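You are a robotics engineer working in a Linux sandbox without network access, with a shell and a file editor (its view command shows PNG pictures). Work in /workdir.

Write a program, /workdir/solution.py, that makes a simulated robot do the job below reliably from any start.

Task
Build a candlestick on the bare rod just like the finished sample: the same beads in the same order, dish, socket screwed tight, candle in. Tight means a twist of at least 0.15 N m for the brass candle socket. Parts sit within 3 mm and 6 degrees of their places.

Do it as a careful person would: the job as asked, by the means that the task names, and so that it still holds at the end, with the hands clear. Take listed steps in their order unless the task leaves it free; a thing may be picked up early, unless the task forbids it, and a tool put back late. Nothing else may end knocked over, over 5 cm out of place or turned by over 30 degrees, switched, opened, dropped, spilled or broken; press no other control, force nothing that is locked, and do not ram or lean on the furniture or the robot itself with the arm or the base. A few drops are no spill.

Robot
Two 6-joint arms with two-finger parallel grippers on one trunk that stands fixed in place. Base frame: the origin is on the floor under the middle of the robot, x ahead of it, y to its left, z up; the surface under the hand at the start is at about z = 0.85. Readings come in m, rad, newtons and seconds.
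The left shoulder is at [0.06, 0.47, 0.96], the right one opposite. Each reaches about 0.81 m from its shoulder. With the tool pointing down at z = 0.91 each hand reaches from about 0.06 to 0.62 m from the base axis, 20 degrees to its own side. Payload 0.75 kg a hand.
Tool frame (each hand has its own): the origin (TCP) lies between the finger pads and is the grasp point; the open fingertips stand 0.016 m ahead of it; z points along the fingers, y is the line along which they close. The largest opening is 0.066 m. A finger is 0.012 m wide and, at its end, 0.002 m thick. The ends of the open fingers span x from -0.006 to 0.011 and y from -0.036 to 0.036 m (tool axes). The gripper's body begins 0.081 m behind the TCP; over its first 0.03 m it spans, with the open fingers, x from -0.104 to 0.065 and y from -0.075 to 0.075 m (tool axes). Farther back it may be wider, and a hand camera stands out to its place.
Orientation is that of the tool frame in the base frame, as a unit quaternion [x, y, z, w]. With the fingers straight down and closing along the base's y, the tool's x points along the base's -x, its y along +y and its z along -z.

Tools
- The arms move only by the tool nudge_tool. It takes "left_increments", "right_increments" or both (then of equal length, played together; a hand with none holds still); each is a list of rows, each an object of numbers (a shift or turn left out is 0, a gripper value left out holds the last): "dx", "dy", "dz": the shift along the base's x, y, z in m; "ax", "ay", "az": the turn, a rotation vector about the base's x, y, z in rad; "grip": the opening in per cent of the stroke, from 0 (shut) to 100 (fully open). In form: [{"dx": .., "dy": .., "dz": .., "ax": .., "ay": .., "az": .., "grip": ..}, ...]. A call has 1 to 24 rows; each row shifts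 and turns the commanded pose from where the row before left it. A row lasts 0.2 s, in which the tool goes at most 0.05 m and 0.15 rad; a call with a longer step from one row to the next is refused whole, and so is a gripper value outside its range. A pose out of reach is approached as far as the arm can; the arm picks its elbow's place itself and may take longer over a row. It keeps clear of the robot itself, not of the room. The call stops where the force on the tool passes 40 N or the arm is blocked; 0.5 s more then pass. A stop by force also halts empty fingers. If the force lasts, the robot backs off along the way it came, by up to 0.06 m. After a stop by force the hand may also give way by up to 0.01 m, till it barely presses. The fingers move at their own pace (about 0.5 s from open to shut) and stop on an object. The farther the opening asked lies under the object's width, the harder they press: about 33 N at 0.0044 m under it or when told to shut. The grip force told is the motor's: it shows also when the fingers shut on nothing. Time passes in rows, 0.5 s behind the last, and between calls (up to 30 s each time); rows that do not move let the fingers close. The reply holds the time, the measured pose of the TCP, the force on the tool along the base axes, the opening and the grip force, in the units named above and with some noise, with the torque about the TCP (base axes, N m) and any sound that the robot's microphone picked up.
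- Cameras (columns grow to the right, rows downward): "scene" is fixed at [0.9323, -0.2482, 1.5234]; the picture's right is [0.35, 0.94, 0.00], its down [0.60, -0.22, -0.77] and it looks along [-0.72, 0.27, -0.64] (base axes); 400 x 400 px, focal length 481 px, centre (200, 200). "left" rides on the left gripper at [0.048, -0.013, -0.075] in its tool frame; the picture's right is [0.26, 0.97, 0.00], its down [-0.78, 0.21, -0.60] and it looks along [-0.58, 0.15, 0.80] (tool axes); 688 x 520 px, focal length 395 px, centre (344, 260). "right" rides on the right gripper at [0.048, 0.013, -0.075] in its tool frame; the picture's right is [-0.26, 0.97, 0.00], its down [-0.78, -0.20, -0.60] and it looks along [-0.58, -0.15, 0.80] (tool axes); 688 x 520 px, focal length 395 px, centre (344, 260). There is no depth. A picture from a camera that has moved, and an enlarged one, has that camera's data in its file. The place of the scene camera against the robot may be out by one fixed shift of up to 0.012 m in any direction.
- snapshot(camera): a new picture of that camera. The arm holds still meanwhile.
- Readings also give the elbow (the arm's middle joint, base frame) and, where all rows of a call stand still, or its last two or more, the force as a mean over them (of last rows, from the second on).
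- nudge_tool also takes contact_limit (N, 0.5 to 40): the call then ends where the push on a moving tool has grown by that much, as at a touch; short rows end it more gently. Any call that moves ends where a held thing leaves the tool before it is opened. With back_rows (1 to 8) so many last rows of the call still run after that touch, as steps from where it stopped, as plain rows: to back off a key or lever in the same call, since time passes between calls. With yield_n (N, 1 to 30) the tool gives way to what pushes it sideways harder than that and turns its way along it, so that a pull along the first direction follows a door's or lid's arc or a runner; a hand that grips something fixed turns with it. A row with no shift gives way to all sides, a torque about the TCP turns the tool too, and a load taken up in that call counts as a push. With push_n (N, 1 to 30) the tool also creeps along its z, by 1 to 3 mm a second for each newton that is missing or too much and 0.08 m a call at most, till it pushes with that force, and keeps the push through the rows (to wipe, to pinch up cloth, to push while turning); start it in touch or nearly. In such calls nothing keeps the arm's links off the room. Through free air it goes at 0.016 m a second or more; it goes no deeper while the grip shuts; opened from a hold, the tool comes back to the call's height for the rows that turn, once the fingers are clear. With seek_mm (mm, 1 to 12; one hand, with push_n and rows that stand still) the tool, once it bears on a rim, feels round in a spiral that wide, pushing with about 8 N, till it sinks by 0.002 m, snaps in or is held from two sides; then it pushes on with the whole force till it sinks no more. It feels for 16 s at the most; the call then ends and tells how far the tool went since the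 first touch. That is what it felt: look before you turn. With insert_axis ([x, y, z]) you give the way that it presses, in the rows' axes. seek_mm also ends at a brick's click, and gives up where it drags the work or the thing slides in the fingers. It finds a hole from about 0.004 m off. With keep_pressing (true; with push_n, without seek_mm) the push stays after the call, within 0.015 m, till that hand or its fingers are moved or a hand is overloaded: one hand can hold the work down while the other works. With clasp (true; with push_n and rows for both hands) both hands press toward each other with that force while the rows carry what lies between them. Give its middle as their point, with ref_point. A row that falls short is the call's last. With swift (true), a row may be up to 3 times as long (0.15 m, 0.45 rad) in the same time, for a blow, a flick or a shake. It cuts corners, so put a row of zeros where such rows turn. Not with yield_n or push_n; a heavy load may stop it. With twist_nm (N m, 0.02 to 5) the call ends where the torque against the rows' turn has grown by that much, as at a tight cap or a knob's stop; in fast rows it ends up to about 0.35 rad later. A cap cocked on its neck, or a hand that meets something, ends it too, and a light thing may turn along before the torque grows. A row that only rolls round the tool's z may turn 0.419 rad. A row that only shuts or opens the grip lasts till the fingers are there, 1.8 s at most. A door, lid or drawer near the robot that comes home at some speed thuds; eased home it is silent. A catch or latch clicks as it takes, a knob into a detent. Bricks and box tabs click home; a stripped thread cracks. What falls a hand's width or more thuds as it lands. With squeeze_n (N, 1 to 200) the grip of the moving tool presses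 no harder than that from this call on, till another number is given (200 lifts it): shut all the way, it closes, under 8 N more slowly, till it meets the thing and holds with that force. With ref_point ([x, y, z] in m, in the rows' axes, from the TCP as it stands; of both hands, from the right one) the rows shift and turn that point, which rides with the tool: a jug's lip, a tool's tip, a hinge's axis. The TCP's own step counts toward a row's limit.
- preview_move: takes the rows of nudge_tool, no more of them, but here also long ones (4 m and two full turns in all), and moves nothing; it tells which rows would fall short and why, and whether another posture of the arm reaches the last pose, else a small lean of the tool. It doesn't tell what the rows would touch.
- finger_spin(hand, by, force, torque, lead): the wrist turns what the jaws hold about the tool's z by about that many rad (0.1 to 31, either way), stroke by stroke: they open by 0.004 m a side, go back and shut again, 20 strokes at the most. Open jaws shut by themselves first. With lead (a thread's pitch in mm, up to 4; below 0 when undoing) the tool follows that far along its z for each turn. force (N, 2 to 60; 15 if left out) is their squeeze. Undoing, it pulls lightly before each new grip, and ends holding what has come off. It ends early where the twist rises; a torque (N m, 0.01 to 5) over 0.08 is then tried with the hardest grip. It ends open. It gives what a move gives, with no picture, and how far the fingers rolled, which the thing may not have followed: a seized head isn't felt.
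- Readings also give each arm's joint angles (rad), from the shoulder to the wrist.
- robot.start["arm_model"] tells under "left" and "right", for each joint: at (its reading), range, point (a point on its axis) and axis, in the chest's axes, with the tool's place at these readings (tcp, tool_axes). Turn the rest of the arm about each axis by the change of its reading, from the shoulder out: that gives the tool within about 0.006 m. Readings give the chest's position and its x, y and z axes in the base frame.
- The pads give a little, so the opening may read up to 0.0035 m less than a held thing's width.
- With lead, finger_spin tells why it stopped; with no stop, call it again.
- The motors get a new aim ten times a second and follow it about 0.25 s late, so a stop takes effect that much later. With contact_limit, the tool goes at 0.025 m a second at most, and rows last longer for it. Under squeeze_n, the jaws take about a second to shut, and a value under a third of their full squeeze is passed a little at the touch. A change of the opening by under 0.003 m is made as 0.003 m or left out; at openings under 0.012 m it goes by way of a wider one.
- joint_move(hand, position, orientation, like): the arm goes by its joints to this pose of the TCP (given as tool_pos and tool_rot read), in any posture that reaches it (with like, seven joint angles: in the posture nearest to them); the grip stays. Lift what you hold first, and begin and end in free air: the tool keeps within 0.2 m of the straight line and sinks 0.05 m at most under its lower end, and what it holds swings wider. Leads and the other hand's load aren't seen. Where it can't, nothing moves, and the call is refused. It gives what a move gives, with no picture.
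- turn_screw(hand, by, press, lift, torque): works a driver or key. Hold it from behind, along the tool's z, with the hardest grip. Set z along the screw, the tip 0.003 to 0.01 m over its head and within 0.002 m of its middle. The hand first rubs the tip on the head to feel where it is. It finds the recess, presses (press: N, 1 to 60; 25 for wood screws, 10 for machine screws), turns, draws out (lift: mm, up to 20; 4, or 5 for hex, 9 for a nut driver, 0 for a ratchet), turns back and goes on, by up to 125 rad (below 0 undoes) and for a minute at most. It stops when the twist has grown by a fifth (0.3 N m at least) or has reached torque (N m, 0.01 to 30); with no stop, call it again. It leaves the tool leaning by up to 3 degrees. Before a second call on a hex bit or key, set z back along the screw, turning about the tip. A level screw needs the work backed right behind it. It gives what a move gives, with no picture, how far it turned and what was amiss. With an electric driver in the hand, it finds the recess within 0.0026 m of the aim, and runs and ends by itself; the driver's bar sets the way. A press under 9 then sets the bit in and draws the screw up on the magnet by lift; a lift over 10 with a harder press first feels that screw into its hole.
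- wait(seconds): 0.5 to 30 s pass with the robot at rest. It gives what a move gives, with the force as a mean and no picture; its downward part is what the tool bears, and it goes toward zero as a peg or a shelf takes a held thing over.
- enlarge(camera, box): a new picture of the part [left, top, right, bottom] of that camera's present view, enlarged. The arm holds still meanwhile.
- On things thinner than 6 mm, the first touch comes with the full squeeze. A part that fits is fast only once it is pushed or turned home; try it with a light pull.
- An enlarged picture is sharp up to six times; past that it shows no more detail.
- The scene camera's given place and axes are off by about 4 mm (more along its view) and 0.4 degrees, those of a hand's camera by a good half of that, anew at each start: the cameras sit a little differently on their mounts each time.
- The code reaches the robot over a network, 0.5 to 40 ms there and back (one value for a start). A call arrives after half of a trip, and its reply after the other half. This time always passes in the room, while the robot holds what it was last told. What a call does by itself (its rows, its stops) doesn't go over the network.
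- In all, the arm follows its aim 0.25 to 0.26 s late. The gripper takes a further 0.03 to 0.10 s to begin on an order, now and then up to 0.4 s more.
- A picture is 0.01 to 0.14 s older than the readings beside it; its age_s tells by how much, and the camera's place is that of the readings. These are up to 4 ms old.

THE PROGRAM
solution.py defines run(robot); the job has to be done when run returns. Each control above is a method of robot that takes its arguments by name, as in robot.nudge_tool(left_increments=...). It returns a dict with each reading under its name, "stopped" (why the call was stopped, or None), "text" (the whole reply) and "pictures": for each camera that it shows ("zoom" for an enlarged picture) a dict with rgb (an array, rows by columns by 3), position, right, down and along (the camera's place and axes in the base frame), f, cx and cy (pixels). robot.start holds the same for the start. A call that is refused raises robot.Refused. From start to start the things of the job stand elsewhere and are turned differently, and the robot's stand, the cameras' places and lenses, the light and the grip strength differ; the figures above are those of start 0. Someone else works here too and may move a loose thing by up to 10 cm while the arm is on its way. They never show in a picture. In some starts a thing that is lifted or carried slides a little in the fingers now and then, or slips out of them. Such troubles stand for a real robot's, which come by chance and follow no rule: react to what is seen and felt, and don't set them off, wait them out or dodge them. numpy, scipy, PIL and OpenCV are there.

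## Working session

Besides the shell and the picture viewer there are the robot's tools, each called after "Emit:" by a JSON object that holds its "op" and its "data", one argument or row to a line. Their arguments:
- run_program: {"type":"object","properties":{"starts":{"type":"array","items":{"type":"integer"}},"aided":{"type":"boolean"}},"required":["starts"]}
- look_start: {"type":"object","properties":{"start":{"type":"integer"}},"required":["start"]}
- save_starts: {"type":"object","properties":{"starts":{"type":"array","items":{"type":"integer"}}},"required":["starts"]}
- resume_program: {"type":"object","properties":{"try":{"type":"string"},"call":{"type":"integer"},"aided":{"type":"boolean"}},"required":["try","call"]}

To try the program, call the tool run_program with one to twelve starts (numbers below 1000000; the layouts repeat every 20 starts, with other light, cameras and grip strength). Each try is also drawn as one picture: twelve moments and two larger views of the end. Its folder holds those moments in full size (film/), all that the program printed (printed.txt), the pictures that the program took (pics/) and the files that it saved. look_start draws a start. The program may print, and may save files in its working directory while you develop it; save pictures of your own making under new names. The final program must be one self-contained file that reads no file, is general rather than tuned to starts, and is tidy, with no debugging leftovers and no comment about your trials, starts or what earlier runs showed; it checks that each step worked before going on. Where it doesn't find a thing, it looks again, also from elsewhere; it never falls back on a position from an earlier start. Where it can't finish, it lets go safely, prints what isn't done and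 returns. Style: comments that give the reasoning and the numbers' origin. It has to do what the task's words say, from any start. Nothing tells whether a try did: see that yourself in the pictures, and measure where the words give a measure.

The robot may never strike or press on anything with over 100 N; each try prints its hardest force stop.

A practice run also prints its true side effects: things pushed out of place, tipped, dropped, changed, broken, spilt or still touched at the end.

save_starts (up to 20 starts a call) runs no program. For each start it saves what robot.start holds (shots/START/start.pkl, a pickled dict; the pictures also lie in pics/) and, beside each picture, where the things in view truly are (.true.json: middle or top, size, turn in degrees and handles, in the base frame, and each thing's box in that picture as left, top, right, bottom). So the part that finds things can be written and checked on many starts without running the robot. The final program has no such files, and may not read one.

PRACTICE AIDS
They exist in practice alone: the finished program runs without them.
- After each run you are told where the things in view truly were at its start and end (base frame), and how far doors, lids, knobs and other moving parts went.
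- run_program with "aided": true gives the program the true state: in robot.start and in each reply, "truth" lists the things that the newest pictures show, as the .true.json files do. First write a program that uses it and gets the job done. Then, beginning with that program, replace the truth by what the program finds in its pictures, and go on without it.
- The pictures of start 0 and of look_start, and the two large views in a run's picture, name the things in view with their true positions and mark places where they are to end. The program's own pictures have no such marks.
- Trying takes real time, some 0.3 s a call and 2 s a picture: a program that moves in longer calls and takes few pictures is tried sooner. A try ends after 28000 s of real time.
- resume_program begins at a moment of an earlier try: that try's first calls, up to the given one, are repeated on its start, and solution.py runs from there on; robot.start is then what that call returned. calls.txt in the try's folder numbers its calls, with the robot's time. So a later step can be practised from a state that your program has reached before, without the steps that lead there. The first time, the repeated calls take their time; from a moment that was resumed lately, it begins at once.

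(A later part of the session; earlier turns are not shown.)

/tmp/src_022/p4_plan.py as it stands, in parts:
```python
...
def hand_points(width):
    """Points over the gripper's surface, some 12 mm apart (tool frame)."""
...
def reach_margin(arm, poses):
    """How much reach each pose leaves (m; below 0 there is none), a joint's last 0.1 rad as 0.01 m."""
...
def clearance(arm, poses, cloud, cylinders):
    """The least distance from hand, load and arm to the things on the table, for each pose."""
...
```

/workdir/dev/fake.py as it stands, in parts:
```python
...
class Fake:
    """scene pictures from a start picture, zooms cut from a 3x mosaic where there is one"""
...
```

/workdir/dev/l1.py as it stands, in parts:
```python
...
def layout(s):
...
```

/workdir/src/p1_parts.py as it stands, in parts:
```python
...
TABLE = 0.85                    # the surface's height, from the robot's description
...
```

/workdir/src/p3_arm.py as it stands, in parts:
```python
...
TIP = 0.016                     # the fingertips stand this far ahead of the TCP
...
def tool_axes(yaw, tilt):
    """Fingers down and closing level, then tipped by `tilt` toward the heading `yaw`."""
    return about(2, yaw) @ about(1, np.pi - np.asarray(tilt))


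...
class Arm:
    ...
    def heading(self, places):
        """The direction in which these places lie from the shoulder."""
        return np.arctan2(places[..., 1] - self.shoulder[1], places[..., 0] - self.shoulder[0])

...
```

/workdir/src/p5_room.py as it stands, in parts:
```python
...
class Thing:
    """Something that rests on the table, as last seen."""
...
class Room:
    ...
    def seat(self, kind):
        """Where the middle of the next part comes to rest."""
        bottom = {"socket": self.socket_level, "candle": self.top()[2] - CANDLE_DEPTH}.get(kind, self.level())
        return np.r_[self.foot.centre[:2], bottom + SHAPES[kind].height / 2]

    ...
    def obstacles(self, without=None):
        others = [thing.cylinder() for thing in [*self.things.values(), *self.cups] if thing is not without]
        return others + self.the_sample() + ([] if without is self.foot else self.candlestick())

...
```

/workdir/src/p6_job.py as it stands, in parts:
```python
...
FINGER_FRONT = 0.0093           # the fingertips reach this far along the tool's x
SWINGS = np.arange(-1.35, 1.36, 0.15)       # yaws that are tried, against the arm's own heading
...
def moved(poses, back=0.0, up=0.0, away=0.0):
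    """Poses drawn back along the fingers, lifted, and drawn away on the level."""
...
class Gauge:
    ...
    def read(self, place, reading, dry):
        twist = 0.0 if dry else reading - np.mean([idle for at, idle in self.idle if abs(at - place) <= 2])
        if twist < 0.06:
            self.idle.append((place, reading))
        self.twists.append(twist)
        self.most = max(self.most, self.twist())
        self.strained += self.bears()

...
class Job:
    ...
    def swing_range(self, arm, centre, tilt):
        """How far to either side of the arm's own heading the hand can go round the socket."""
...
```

View /workdir/dev/m.png

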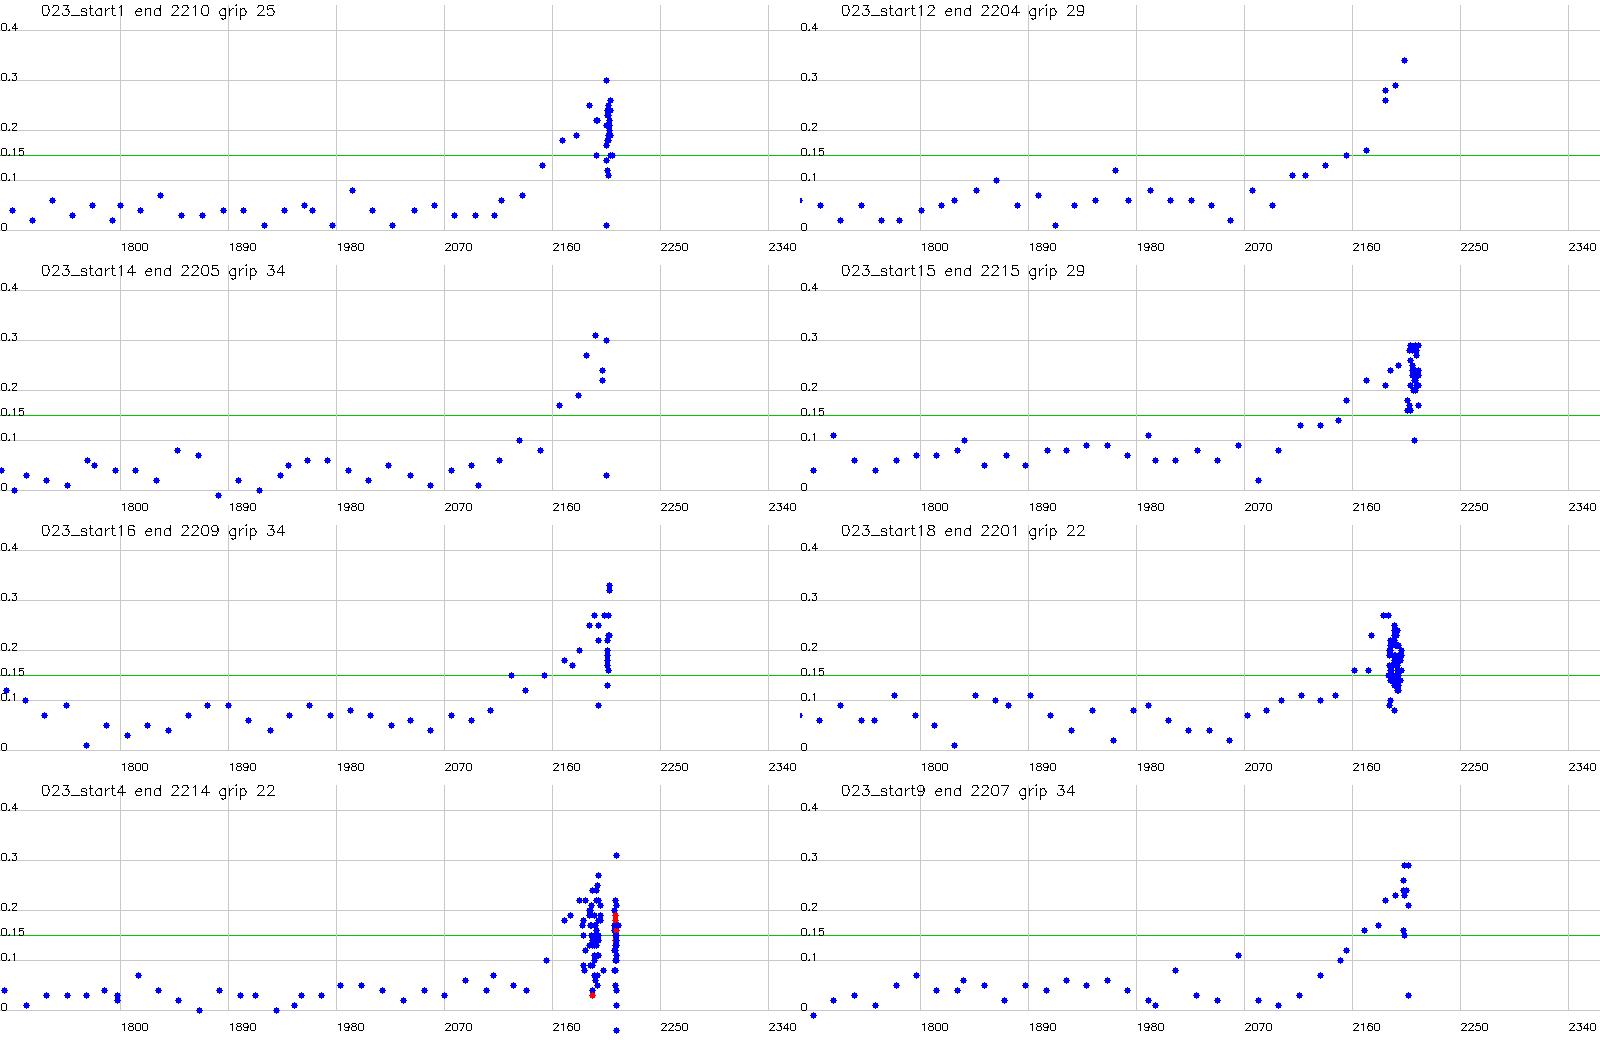

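```bash
cd /workdir; sed -n '/^screw/,$p' runs/023_start18/log.txt | cut -c1-220 | head -150
```

```text
screw right tilt 0.45 1.0 -1.0
  socket sup 0.96 seen 1.00 [ 0.6  0.7 -0.6] [ 394.4  -17.7 1038.2]
  twist/Fz/tilt 8 6 4 4 5 9 9 | 4 4 3 -5 -4 -5 -6 | 0 0 0 0 0 0 0
  end [ 1.4 -0.7  0.1] Fz -6 T 0.09 w 47.6 [0.395, -0.02, 1.039] -90.0 0 127.0
  socket sup 0.97 seen 1.00 [-0.3 -0.1  0.4] [ 394.   -17.8 1038.6]
  twist/Fz/tilt 1 -4 4 3 2 0 2 | 8 7 7 2 2 1 0 | 0 0 0 0 0 0 0
  end [-0.  -0.1 -1.3] Fz 0 T 0.11 w 26.5 [0.395, -0.02, 1.038] -90.0 0 13.0
  socket sup 0.95 seen 1.00 [-0.3 -0.2 -0.3] [ 394.2  -18.  1038.4]
  twist/Fz/tilt -0 0 -3 -3 2 -2 -1 | 8 8 7 -0 1 1 0 | 0 0 0 0 0 0 0
  end [-0.3  0.5 -0.2] Fz 0 T 0.08 w 26.5 [0.395, -0.02, 1.038] -90.0 0 259.0
  socket sup 0.99 seen 1.00 [ 0.1 -0.2 -0.4] [ 394.3  -18.  1037.9]
  twist/Fz/tilt -0 1 0 3 2 0 3 | 6 6 6 2 1 0 1 | 0 0 0 0 0 0 0
  end [ 0.1  0.1 -0.1] Fz 1 T 0.12 w 26.9 [0.395, -0.02, 1.038] -90.0 0 143.0
  socket sup 0.98 seen 1.00 [ 0.1 -0.6 -0.6] [ 394.1  -18.  1037.3]
  twist/Fz/tilt 2 4 -1 0 2 1 -1 | 7 8 6 2 1 0 0 | 0 0 0 0 0 0 0
  end [ 0.2  0.2 -0.1] Fz 0 T 0.08 w 26.9 [0.395, -0.02, 1.037] -90.0 0 29.0
  socket sup 0.98 seen 1.00 [ 0.4 -0.2 -0.4] [ 394.2  -17.9 1037. ]
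  twist/Fz/tilt 2 0 -3 -3 -4 1 2 | 9 8 8 -3 5 2 1 | 0 0 1 1 0 0 0
  end [ 1.1 -2.5 -0.9] Fz 1 T 0.11 w 26.9 [0.396, -0.023, 1.037] -94.0 0 280.0
  socket sup 0.98 seen 0.97 [ 0.9 -0.5 -0.2] [ 396.   -20.6 1036.8]
  twist/Fz/tilt -3 -3 -2 1 3 -0 2 | 8 8 8 2 4 2 1 | 0 0 0 0 0 0 0
  end [-0.5 -0.1 -0.6] Fz 1 T 0.11 w 26.5 [0.396, -0.023, 1.037] -94.0 0 166.0
  socket sup 0.98 seen 1.00 [ 0.2 -0.  -0.2] [ 395.7  -20.7 1036.6]
  twist/Fz/tilt 0 4 3 -2 -1 -1 -2 | 8 6 8 2 1 1 0 | 0 0 0 0 0 0 0
  end [-0.1 -0.3 -1.3] Fz 0 T 0.07 w 26.9 [0.396, -0.023, 1.036] -94.0 0 52.0
  socket sup 0.98 seen 1.00 [ 0.  -0.1 -0.2] [ 395.7  -21.1 1036.4]
  twist/Fz/tilt 1 -2 1 3 -0 1 1 | 8 8 7 3 2 0 1 | 0 0 0 0 0 0 0
  end [-0.2 -0.2 -1.1] Fz 1 T 0.10 w 26.9 [0.396, -0.024, 1.036] -95.0 0 298.0
  socket sup 0.97 seen 1.00 [ 0.2 -0.3 -0.4] [ 396.1  -21.5 1036. ]
  twist/Fz/tilt -1 5 4 -3 5 -2 2 | 8 8 7 1 1 1 -0 | 0 0 0 0 0 0 0
  end [-0.3 -0.3 -1.4] Fz -0 T 0.11 w 26.9 [0.396, -0.024, 1.036] -95.0 0 184.0
  socket sup 0.97 seen 1.00 [ 0.2 -0.1 -0.4] [ 396.   -21.7 1035.6]
  twist/Fz/tilt 4 -0 -2 0 -3 -2 1 | 8 8 4 1 1 0 0 | 0 0 0 0 0 0 0
  end [ 1.  -1.  -0.2] Fz 0 T 0.10 w 26.5 [0.397, -0.025, 1.036] -96.0 0 72.0
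  socket sup 0.96 seen 0.97 [ 0.5 -0.9 -0.2] [ 396.6  -22.8 1035.4]
  twist/Fz/tilt 1 1 0 -1 1 -0 -2 | 8 7 8 2 1 2 0 | 0 0 0 0 0 0 0
  end [ 1.4 -1.4 -0.4] Fz 0 T 0.07 w 26.5 [0.398, -0.026, 1.035] -97.0 0 320.0
  socket sup 0.96 seen 1.00 [ 0.6 -1.  -0.4] [ 397.8  -23.9 1035. ]
  twist/Fz/tilt -0 1 -2 0 -3 -2 2 | 8 8 7 2 1 1 1 | 0 0 0 0 0 0 0
  end [ 0.1 -0.3 -0.6] Fz 1 T 0.11 w 26.5 [0.398, -0.026, 1.035] -98.0 0 207.0
  socket sup 0.98 seen 1.00 [ 0.5  0.2 -0.4] [ 398.   -24.3 1034.7]
  twist/Fz/tilt 4 1 -3 -2 1 2 -2 | 8 7 7 1 2 0 -0 | 0 0 0 0 0 0 0
  end [-0.1  0.2 -1. ] Fz -0 T 0.07 w 26.9 [0.398, -0.027, 1.034] -98.0 0 94.0
  socket sup 0.97 seen 1.00 [ 0.8 -0.1 -0.4] [ 398.3  -24.2 1034.2]
  twist/Fz/tilt 1 -0 -3 0 -1 -1 2 | 8 7 6 2 1 0 0 | 0 0 0 0 0 0 0
  end [-0.1 -0.2 -1.2] Fz 0 T 0.11 w 26.9 [0.399, -0.027, 1.034] -98.0 0 341.0
  socket sup 0.97 seen 1.00 [ 0.1  0.3 -0.1] [ 398.1  -24.8 1034.2]
  twist/Fz/tilt 2 5 3 1 2 -3 -3 | 9 8 6 2 2 1 0 | 0 0 1 0 0 0 0
  end [ 0.1 -0.5 -0.4] Fz 0 T 0.06 w 26.5 [0.399, -0.028, 1.034] -99.0 0 228.0
  socket sup 0.97 seen 1.00 [ 0.8 -0.6 -0.4] [ 398.9  -25.3 1033.8]
  twist/Fz/tilt 1 1 1 -4 4 1 -0 | 8 6 5 1 1 -0 -1 | 0 0 0 0 0 0 0
  end [ 0.4 -0.9 -2.2] Fz -1 T 0.09 w 26.5 [0.4, -0.028, 1.034] -100.0 0 116.0
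  socket sup 0.97 seen 1.00 [ 0.1  0.1 -0.2] [ 399.4  -26.3 1033.6]
  twist/Fz/tilt 1 1 -0 3 -6 -1 0 | 7 7 7 0 2 -1 -1 | 0 0 0 0 0 0 0
  end [-0.9  0.1 -0.7] Fz -1 T 0.09 w 26.9 [0.4, -0.029, 1.033] -100.0 0 0.0
  socket sup 0.97 seen 1.00 [ 0.5 -1.2 -0.3] [ 399.4  -26.7 1033.3]
  twist/Fz/tilt -4 -2 -0 -3 -0 -1 1 | 7 8 8 -5 2 0 1 | 0 0 0 1 0 0 0
  end [ 1.3 -1.5 -1. ] Fz 1 T 0.10 w 26.9 [0.402, -0.03, 1.033] -103.0 0 249.0
  socket sup 0.95 seen 0.96 [ 0.6 -0.1 -0.4] [ 401.3  -28.1 1032.9]
  bears 0.087 [ 1.7 -4.1 -1.6] Fz 1 T 0.16 w 26.5 [0.404, -0.035, 1.033] -109.0 0 176.0
  bears 0.151 [ 1.7 -4.3 -4. ] Fz 4 T 0.23 w 26.9 [0.404, -0.035, 1.033] -109.0 0 174.0
  bears 0.180 [ 1.8 -4.1 -4. ] Fz 2 T 0.27 w 26.9 [0.404, -0.035, 1.033] -110.0 0 164.0
  bears 0.180 [ 2.  -4.2 -4.2] Fz 2 T 0.27 w 26.9 [0.404, -0.035, 1.033] -110.0 0 160.0
  twist/Fz/tilt 1 4 7 11 9 15 18 18 | 8 6 7 1 1 4 2 2 | 0 0 0 0 0 0 0 0
  end [ 2.  -4.2 -4.2] Fz 2 T 0.27 w 26.9 [0.404, -0.035, 1.033] -110.0 0 160.0
  socket sup 0.86 seen 0.98 [ 1.1 -2.  -0.2] [ 403.5  -32.8 1032.6]
  bears 0.112 [ 0.5 -3.1 -5.1] Fz 8 T 0.19 w 26.9 [0.404, -0.036, 1.033] -111.0 0 159.0
  twist/Fz/tilt 10 11 | 9 8 | 0 0
  end [ 0.5 -3.1 -5.1] Fz 8 T 0.19 w 26.9 [0.404, -0.036, 1.033] -111.0 0 159.0
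  socket sup 0.92 seen 1.00 [-0.7  3.1 -0. ] [ 403.4  -33.4 1032.6]
  twist/Fz/tilt 5 | 9 | 0
  end [ 0.4 -1.9 -6.9] Fz 9 T 0.15 w 26.9 [0.404, -0.036, 1.033] -112.0 0 160.0
  socket sup 0.84 seen 1.00 [-0.6  2.2  0. ] [ 402.7  -32.8 1032.7]
  twist/Fz/tilt 7 11 | 10 8 | 0 0
  end [ 1.7 -4.4 -7.6] Fz 8 T 0.19 w 26.5 [0.405, -0.038, 1.033] -115.0 0 159.0
  socket sup 0.87 seen 1.00 [-1.5  1.2 -0. ] [ 403.5  -36.5 1032.6]
  bears 0.140 [ 2.6 -3.8 -3.1] Fz 10 T 0.22 w 26.2 [0.407, -0.045, 1.033] -125.0 0 158.0
  bears 0.080 [ 4.1 -5.2 -3.5] Fz 8 T 0.14 w 25.8 [0.407, -0.049, 1.033] -129.0 0 158.0
  twist/Fz/tilt 7 14 8 4 4 | 9 10 8 5 8 | 0 0 0 1 1
  end [ 3.2 -8.1 -5.1] Fz 8 T 0.09 w 23.1 [0.402, -0.054, 1.034] -142.0 1 159.0
  socket sup 0.55 seen 1.00 [-3.2 -2.6  2.6] [ 402.6  -47.  1035.3]
SETBACK put_on ('socket',) the socket isn't where it was 748
  find foot [402.6 -54.8 862. ] merit 0.94
   seated sup 0.97 seen 1.00 inside 0.68 [-0.2  0.1 -0.3] lean 0.000
screw right tilt 0.30 1.2 -1.2
  socket sup 1.00 seen 1.00 [ 0.2  0.6 -0.9] [ 402.8  -54.3 1031.9]
  twist/Fz/tilt 8 4 2 4 4 2 1 4 | 4 3 3 1 -5 -4 -1 -5 | 0 0 0 0 0 0 0 0
  end [ 1.3 -1.1 -1.4] Fz -5 T 0.04 w 47.9 [0.403, -0.057, 1.033] -142.0 0 159.0
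  socket sup 0.86 seen 1.00 [-0.3 -0.4  0.7] [ 402.5  -54.7 1032.6]
  bears 0.170 [-0.4  0.2 -2.5] Fz 7 T 0.21 w 26.9 [0.403, -0.056, 1.033] -143.0 0 158.0
  bears 0.130 [-0.6 -0.1 -5.1] Fz 8 T 0.16 w 26.9 [0.403, -0.056, 1.033] -143.0 0 158.0
  bears 0.170 [-1.2 -0.5 -6.6] Fz 7 T 0.20 w 26.9 [0.403, -0.056, 1.033] -143.0 0 158.0
  twist/Fz/tilt 13 17 13 17 | 8 7 8 7 | 0 0 0 0
  end [-1.2 -0.5 -6.6] Fz 7 T 0.20 w 26.9 [0.403, -0.056, 1.033] -143.0 0 158.0
  socket sup 0.85 seen 1.00 [1.5 1.9 0. ] [ 401.9  -53.6 1032.7]
  twist/Fz/tilt 8 4 | 11 10 | 0 0
  end [ 1.1 -3.5 -5.2] Fz 10 T 0.10 w 26.9 [0.403, -0.058, 1.033] -146.0 0 158.0
  socket sup 0.85 seen 1.00 [ 0.   2.  -0.2] [ 403.   -55.6 1032.5]
  twist/Fz/tilt 7 9 | 11 9 | 0 0
  end [ 0.8 -3.2 -5.3] Fz 9 T 0.16 w 26.9 [0.404, -0.059, 1.033] -148.0 0 157.0
  socket sup 0.85 seen 1.00 [ 0.8  1.9 -0. ] [ 403.8  -57.1 1032.5]
  twist/Fz/tilt 8 | 10 | 0
  end [-0.  -1.8 -4.9] Fz 10 T 0.17 w 26.9 [0.404, -0.061, 1.033] -149.0 0 157.0
  socket sup 0.85 seen 1.00 [-0.3  0.4  0.1] [ 404.2  -58.6 1032.6]
  twist/Fz/tilt 5 | 10 | 0
  end [ 0.   0.  -4.7] Fz 10 T 0.14 w 26.9 [0.405, -0.061, 1.033] -150.0 0 157.0
  socket sup 0.83 seen 1.00 [ 0.7  1.7 -0.1] [ 404.3  -58.7 1032.5]
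  twist/Fz/tilt 4 9 | 10 8 | 0 0
  end [ 0.1 -1.2 -7.4] Fz 8 T 0.19 w 26.9 [0.405, -0.061, 1.033] -150.0 0 156.0
  socket sup 0.87 seen 1.00 [ 0.9  1.3 -0. ] [ 404.8  -59.  1032.4]
  twist/Fz/tilt 7 11 | 10 10 | 0 0
  end [ 0.4 -3.  -5.4] Fz 10 T 0.21 w 26.9 [0.406, -0.063, 1.033] -153.0 0 156.0
  socket sup 0.83 seen 1.00 [-0.   1.4  0.1] [ 405.4  -61.4 1032.5]
  twist/Fz/tilt 5 13 6 | 10 9 8 | 0 0 0
  end [-0.4 -2.3 -4.7] Fz 8 T 0.13 w 26.9 [0.406, -0.063, 1.033] -153.0 0 155.0
  socket sup 0.85 seen 1.00 [0.4 2.7 0.1] [ 405.2  -61.  1032.6]
  twist/Fz/tilt 5 11 1 | 10 8 9 | 0 0 0
  end [ 0.1 -3.1 -6.4] Fz 9 T 0.08 w 26.9 [0.406, -0.063, 1.033] -153.0 0 155.0
  socket sup 0.86 seen 1.00 [0.6 3.2 0. ] [ 405.3  -61.  1032.7]
  twist/Fz/tilt 8 7 | 9 9 | 0 0
  end [ 0.1 -2.  -5.6] Fz 9 T 0.19 w 26.9 [0.406, -0.063, 1.033] -154.0 0 155.0
  socket sup 0.84 seen 1.00 [-0.1  2.  -0.2] [ 405.3  -61.2 1032.5]
  twist/Fz/tilt 11 7 7 | 10 9 9 | 0 0 0
  end [-0.  -2.1 -6.9] Fz 9 T 0.14 w 26.9 [0.406, -0.064, 1.033] -154.0 0 154.0
  socket sup 0.85 seen 1.00 [0.5 2.4 0.1] [ 405.5  -61.5 1032.6]
  twist/Fz/tilt 7 9 7 | 9 9 9 | 0 0 0
  end [ 0.1 -3.1 -7.6] Fz 9 T 0.14 w 26.9 [0.406, -0.065, 1.033] -155.0 0 153.0
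  socket sup 0.85 seen 1.00 [-0.1  4.3  0. ] [ 405.2  -61.2 1032.6]
  twist/Fz/tilt 1 11 | 9 9 | 0 0
  end [ 0.2 -2.6 -6.2] Fz 9 T 0.23 w 26.9 [0.406, -0.064, 1.033] -154.0 0 153.0
  socket sup 0.84 seen 1.00 [-0.5  1.9 -0.1] [ 405.   -61.8 1032.4]
  twist/Fz/tilt 7 6 | 10 9 | 0 0
  end [ 0.3 -1.8 -3.8] Fz 9 T 0.18 w 26.9 [0.405, -0.064, 1.033] -155.0 0 153.0
  socket sup 0.85 seen 1.00 [0.4 2.6 0.1] [ 405.2  -61.5 1032.6]
  twist/Fz/tilt 7 4 1 | 10 9 8 | 0 0 0
  end [-0.5 -3.  -5.3] Fz 8 T 0.12 w 26.9 [0.405, -0.064, 1.033] -155.0 0 152.0
  socket sup 0.85 seen 1.00 [ 0.8  2.8 -0. ] [ 405.   -61.5 1032.5]
  bears 0.145 [-0.2 -3.3 -6.8] Fz 5 T 0.21 w 26.9 [0.406, -0.065, 1.033] -157.0 0 152.0
  twist/Fz/tilt 2 3 12 14 | 9 7 7 5 | 0 0 0 0
  end [-0.2 -3.3 -6.8] Fz 5 T 0.21 w 26.9 [0.406, -0.065, 1.033] -157.0 0 152.0
  socket sup 0.87 seen 1.00 [1.1 2.6 0.1] [ 405.5  -62.6 1032.6]
  twist/Fz/tilt -3 | 11 | 0
  end [ 0.7 -1.9 -5.7] Fz 11 T 0.12 w 26.9 [0.406, -0.065, 1.033] -157.0 0 151.0
  socket sup 0.84 seen 1.00 [-0.6  1.1 -0.1] [ 405.3  -62.7 1032.5]
  twist/Fz/tilt -1 2 5 | 10 9 8 | 0 0 0
  end [ 0.2 -1.5 -4.5] Fz 8 T 0.18 w 26.9 [0.406, -0.065, 1.033] -158.0 0 152.0
  socket sup 0.85 seen 1.00 [1.2 2.  0.1] [ 405.6  -62.7 1032.6]
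  twist/Fz/tilt 0 4 7 | 10 8 8 | 0 0 0
  end [-0.2 -1.5 -6.1] Fz 8 T 0.21 w 26.9 [0.406, -0.065, 1.033] -158.0 0 151.0
  socket sup 0.85 seen 1.00 [ 0.1  1.3 -0.1] [ 405.6  -62.6 1032.5]
```

```bash
cd /workdir; cat > dev/p2.py <<'E'
exec(open('/workdir/dev/fake.py').read())
exec(open('/workdir/dev/l1.py').read().split('if __name__')[0])
def on_foot(centre,yaw,tilt,a=0.04):
    R=tool_axes(yaw,np.full(len(yaw),tilt))
    p=np.c_[centre[0]-a*np.cos(yaw),centre[1]-a*np.sin(yaw),np.full(len(yaw),TABLE+.019)]-R@[FINGER_FRONT,0,TIP]
    return np.c_[p,yaw,np.full(len(yaw),tilt)]
for s in range(20):
    T,cups=layout(s); job=Job(Fake(s)); room=job.room
    for k,t in T.items():
        c=np.array(t['centre'])
        if k in('foot','sample'): setattr(room,k,Thing('foot',np.r_[c[:2],TABLE+.012]))
        elif k in('candle','blue','red','block'): room.things[k]=Thing(k,c)
    room.cups=[Thing('cup',c['centre']) for c in cups]
    room.built=['teal','yellow','purple','pink','black','orange','green','dish','socket']
    if s==0: print(job.arms[0].limits,job.arms[0].links)
    c=room.seat('socket'); P=[(a,t,job.swing_range(a,c,t)) for a in job.arms for t in np.arange(0,.8,.15)]
    print(s,room.foot.centre[:2],' '.join('%s %.2f %.1f'%(a.name[0],*max([(t,np.ptp(r)) for b,t,r in P if b is a],key=lambda p:p[1]-1.5*p[0])) for a in job.arms),sorted(room.things))
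    for arm in job.arms:
        for tilt in(.85,.95,1.05):
            p=on_foot(room.foot.centre,arm.heading(room.foot.centre)+SWINGS,tilt)
            st=[p,moved(p,back=.03),moved(p,back=.06)]
            re=np.min([reach_margin(arm,x) for x in st],0); g=np.min([clearance(arm,x,hand_points(.03),room.obstacles(room.foot)) for x in st],0)
            print('   ',arm.name[0],tilt,''.join('r' if a<.006 else 'x' if b<.005 else 'o' if b<.015 else 'O' for a,b in zip(re,g)),end='')
        print()
hp=hand_points(.03)
for tilt in(.85,.95,1.05):
    p=on_foot(np.zeros(3),np.zeros(1),tilt)[0]; w=p[:3]+hp@tool_axes(0,tilt).T
    print(tilt,w[:,2].min(),w[hp[:,2]<-.06,2].min(),w[:,2].max(),np.hypot(*w[w[:,2]>.9,:2].T).min())
E
python3 dev/p2.py
```

```text
[[-3.05  3.05]
 [-1.62  1.42]
 [-0.16  2.91]
 [-3.05  3.05]
 [-1.83  2.2 ]
 [-3.06  3.05]] [0.31 0.3  0.2 ]
0 [0.35 0.02] l 0.30 2.4 r 0.60 2.2 ['block', 'blue', 'candle']
    l 0.85 xxxxxxxrrrrrOOOOOOO    l 0.95 xxxxxxxorrrOOOOOOOO    l 1.05 xxxxxxxoOrOOOOOOOOO
    r 0.85 OOOOOOOrrrrrooooooO    r 0.95 OOOOOOOorrrxooooooO    r 1.05 OOOOOOOoorxxxxxxxoO
1 [0.34 0.07] l 0.00 2.8 r 0.75 1.8 ['block', 'blue', 'candle', 'red']
    l 0.85 xxxxxOOOrrrOOOOOOOO    l 0.95 xxxxxoOOrrrOOOOOOOO    l 1.05 xxxxxxOOOrOOOOOOOOO
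    r 0.85 rOOOOOOrrrrroooooor    r 0.95 rOOOOOOOrrrooooooor    r 1.05 rOOOOOOOrrrxxxxxxxr
2 [0.35 0.04] l 0.30 2.8 r 0.75 2.2 ['block', 'blue', 'candle', 'red']
    l 0.85 xxxxxxxrrrrrOOOOOOO    l 0.95 xxxxxxxOrrrOOOOOOOO    l 1.05 xxxxxxxOOrOOOOOOOOO
    r 0.85 OOOOOOOrrrrrxxxooOx    r 0.95 OOOOOOOorrrxxxxooOx    r 1.05 OOOOOOOoxrxxxxxxxOx
3 [ 0.45 -0.08] l 0.00 0.0 r 0.45 2.2 ['block', 'blue', 'candle', 'red']
    l 0.85 rrrxxxxorrrOOOOOrrr    l 0.95 rrxxxxxrrrrrOOOOOrr    l 1.05 rrxxxxxorrrOOOOOOrr
    r 0.85 OOOOOOOrrrrrxxxxxxx    r 0.95 OOOOOOOOrrrxxxxxxxx    r 1.05 OOOOOOOOOrOxxxxxxxx
4 [ 0.32 -0.03] l 0.45 2.0 r 0.00 2.8 ['block', 'blue', 'candle', 'red']
    l 0.85 xxxxxxOrrrrrOOOOOOO    l 0.95 xxxxxxoOrrrOOOOOOOO    l 1.05 xxxxxxxOOrOOOOOOOOO
    r 0.85 OOOOOOOrrrrrooooooo    r 0.95 OOOOOOOOrrroooooooo    r 1.05 OOOOOOOOOrooxxxxxxx
5 [ 0.4  -0.01] l 0.60 1.8 r 0.60 2.2 ['block', 'blue', 'candle', 'red']
    l 0.85 xxxxxxxrrrrrOOOOOOO    l 0.95 xxxxxxxxrrrOOOOOOOO    l 1.05 xxxxxxxxOrOOOOOOOOO
    r 0.85 OOOOOOOrrrrrooooooO    r 0.95 OOOOOOOOrrroooooooO    r 1.05 OOOOOOOOOrxxxxxxxxO
6 [0.45 0.08] l 0.60 2.6 r 0.00 0.0 ['block', 'blue', 'candle', 'red']
    l 0.85 xxxxxoOrrrrrOOOOOOO    l 0.95 xxxxxxOOrrrOOOOOOOO    l 1.05 xxxxxxOOOrOOOOOOOOO
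    r 0.85 rrrOOOOOrrrooooorrr    r 0.95 rrOOOOOrrrrrooooorr    r 1.05 rrOOOOOOrrrxxxxxxrr
7 [ 0.41 -0.04] l 0.75 1.6 r 0.60 2.6 ['block', 'blue', 'candle', 'red']
    l 0.85 rxxxxxxrrrrrOOOOOOr    l 0.95 rxxxxxxxrrrOOOOOOOr    l 1.05 rxxxxxxxrrrOOOOOOOr
    r 0.85 OOOOOOOrrrrroooooOO    r 0.95 OOOOOOOOrrroxxxxooO    r 1.05 OOOOOOOOOroxxxxxxoo
8 [ 0.41 -0.03] l 0.75 1.8 r 0.60 2.4 ['block', 'blue', 'candle', 'red']
    l 0.85 rxxxxxxrrrrrOOOOOOr    l 0.95 rxxxxxxxrrrOOOOOOOr    l 1.05 rxxxxxxxrrrOOOOOOOr
    r 0.85 OOOOOOorrrrrxxxoooO    r 0.95 OOOOOOoxrrrxxxxoooo    r 1.05 OOOOOOoxxrxxxxxxxxo
9 [0.3 0.1] l 0.00 2.8 r 0.75 1.6 ['candle']
    l 0.85 xxxxxxOOrrrOOOOOOOO    l 0.95 xxxxxxOOrrrOOOOOOOO    l 1.05 xxxxxxOOOrOOOOOOOOO
    r 0.85 rOOOOOOrrrrrOOOOOOr    r 0.95 rOOOOOOOrrrOOOOOOOr    r 1.05 rOOOOOOOrrrOOOOOOOr
10 [0.32 0.03] l 0.15 2.8 r 0.45 2.0 ['block', 'blue', 'candle', 'red']
    l 0.85 xxxxxxorrrrrOOOOOOO    l 0.95 xxxxxxxOrrrOOOOOOOO    l 1.05 xxxxxxxOOrOOOOOOOOO
    r 0.85 OOOOOOOrrrrrooooooo    r 0.95 OOOOOOOOrrroooooooo    r 1.05 OOOOOOOOOroxxxxxxxx
11 [0.36 0.06] l 0.00 2.8 r 0.75 1.6 ['block', 'blue', 'candle', 'red']
    l 0.85 xxxxxxorrrrrOOOOOOO    l 0.95 xxxxxxoOrrrOOOOOOOO    l 1.05 xxxxxxxOOrOOOOOOOOO
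    r 0.85 rOOOOOOrrrrroooooor    r 0.95 rOOOOOOOrrrooooooor    r 1.05 rOOOOOOOrrroxxxxxxr
12 [ 0.34 -0.02] l 0.60 2.2 r 0.30 2.6 ['block', 'blue', 'candle', 'red']
    l 0.85 xxxxxxxrrrrrOOOOOOO    l 0.95 xxxxxxxOrrrOOOOOOOO    l 1.05 xxxxxxxOOrOOOOOOOOO
    r 0.85 OOOOOOOrrrrrooooooO    r 0.95 OOOOOOOOrrroooooooo    r 1.05 OOOOOOOOOroxxxxxxxo
13 [ 0.32 -0.07] l 0.75 2.0 r 0.00 2.8 ['block', 'blue', 'candle', 'red']
    l 0.85 rxxxxxxrrrrrOOOOOOr    l 0.95 rxxxxxxOrrrOOOOOOOr    l 1.05 rxxxxxxOOrOOOOOOOOr
    r 0.85 OOOOOOOOrrrOooooooo    r 0.95 OOOOOOOOrrroooooooo    r 1.05 OOOOOOOOOrOoxxxxxxx
14 [0.38 0.08] l 0.00 2.8 r 0.75 1.2 ['candle', 'red']
    l 0.85 xxxxxxOrrrrrOOOOOOO    l 0.95 xxxxxxOOrrrOOOOOOOO    l 1.05 xxxxxxOOOrOOOOOOOOO
    r 0.85 rrOOOOOOrrrOOOOOOrr    r 0.95 rrOOOOOrrrrrOOOOOrr    r 1.05 rrOOOOOOrrrOOOOOOrr
15 [ 0.35 -0.04] l 0.60 2.0 r 0.15 2.8 ['block', 'blue', 'candle', 'red']
    l 0.85 xxxxxxxrrrrrOOOOOOx    l 0.95 xxxxxxxxrrrOOOOOOOx    l 1.05 xxxxxxxxOrOOOOOOOOx
    r 0.85 OOOOoxxrrrrrxxooooo    r 0.95 OOOOoxxxrrrxxxooooo    r 1.05 OOOOoxxxxrxxxxxxxxo
16 [ 0.38 -0.03] l 0.60 1.8 r 0.45 2.4 ['block', 'blue', 'candle', 'red']
    l 0.85 xxxxxxxrrrrrOOOOOOO    l 0.95 xxxxxxxxrrrOOOOOOOO    l 1.05 xxxxxxxxOrOOOOOOOOO
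    r 0.85 OOOOOOOrrrrrooooooo    r 0.95 OOOOOOOOrrroooooooo    r 1.05 OOOOOOOOOrOoxxxxxxx
17 [0.38 0.09] l 0.00 2.8 r 0.75 1.2 ['block', 'blue', 'candle', 'red']
    l 0.85 xxxxxxOOrrrOOOOOOOO    l 0.95 xxxxxxOOrrrOOOOOOOO    l 1.05 xxxxxxOOOrOOOOOOOOO
    r 0.85 rrOOOOOOrrroooooorr    r 0.95 rrOOOOOrrrrroxxxorr    r 1.05 rrOOOOOOrrrxxxxxxrr
18 [ 0.4  -0.02] l 0.75 2.0 r 0.60 2.4 ['block', 'blue', 'candle', 'red']
    l 0.85 xxxxxxxrrrrrOOOOOOO    l 0.95 xxxxxxxorrrOOOOOOOO    l 1.05 xxxxxxxoOrOOOOOOOOO
    r 0.85 OOOOOOOrrrrrooooooO    r 0.95 OOOOOOOOrrroooooooo    r 1.05 OOOOOOOOOroxxxxxxxo
19 [ 0.35 -0.03] l 0.60 2.0 r 0.30 2.8 ['block', 'blue', 'candle', 'red']
    l 0.85 xxxxxxorrrrrOOOOOOO    l 0.95 xxxxxxxOrrrOOOOOOOO    l 1.05 xxxxxxxOOrOOOOOOOOO
    r 0.85 OOOOOOOrrrrroxxxoxO    r 0.95 OOOOOOOOrrrxxxxxxxo    r 1.05 OOOOOOOOOrxxxxxxxxo
0.85 0.869 0.8825922656880242 1.0570774406604524 0.038098108869839956
0.95 0.869 0.8725541358981981 1.051902538649002 0.05299660992831131
1.05 0.8624804943573183 0.8624804943573183 1.0449001349309115 0.056261425774313284
```

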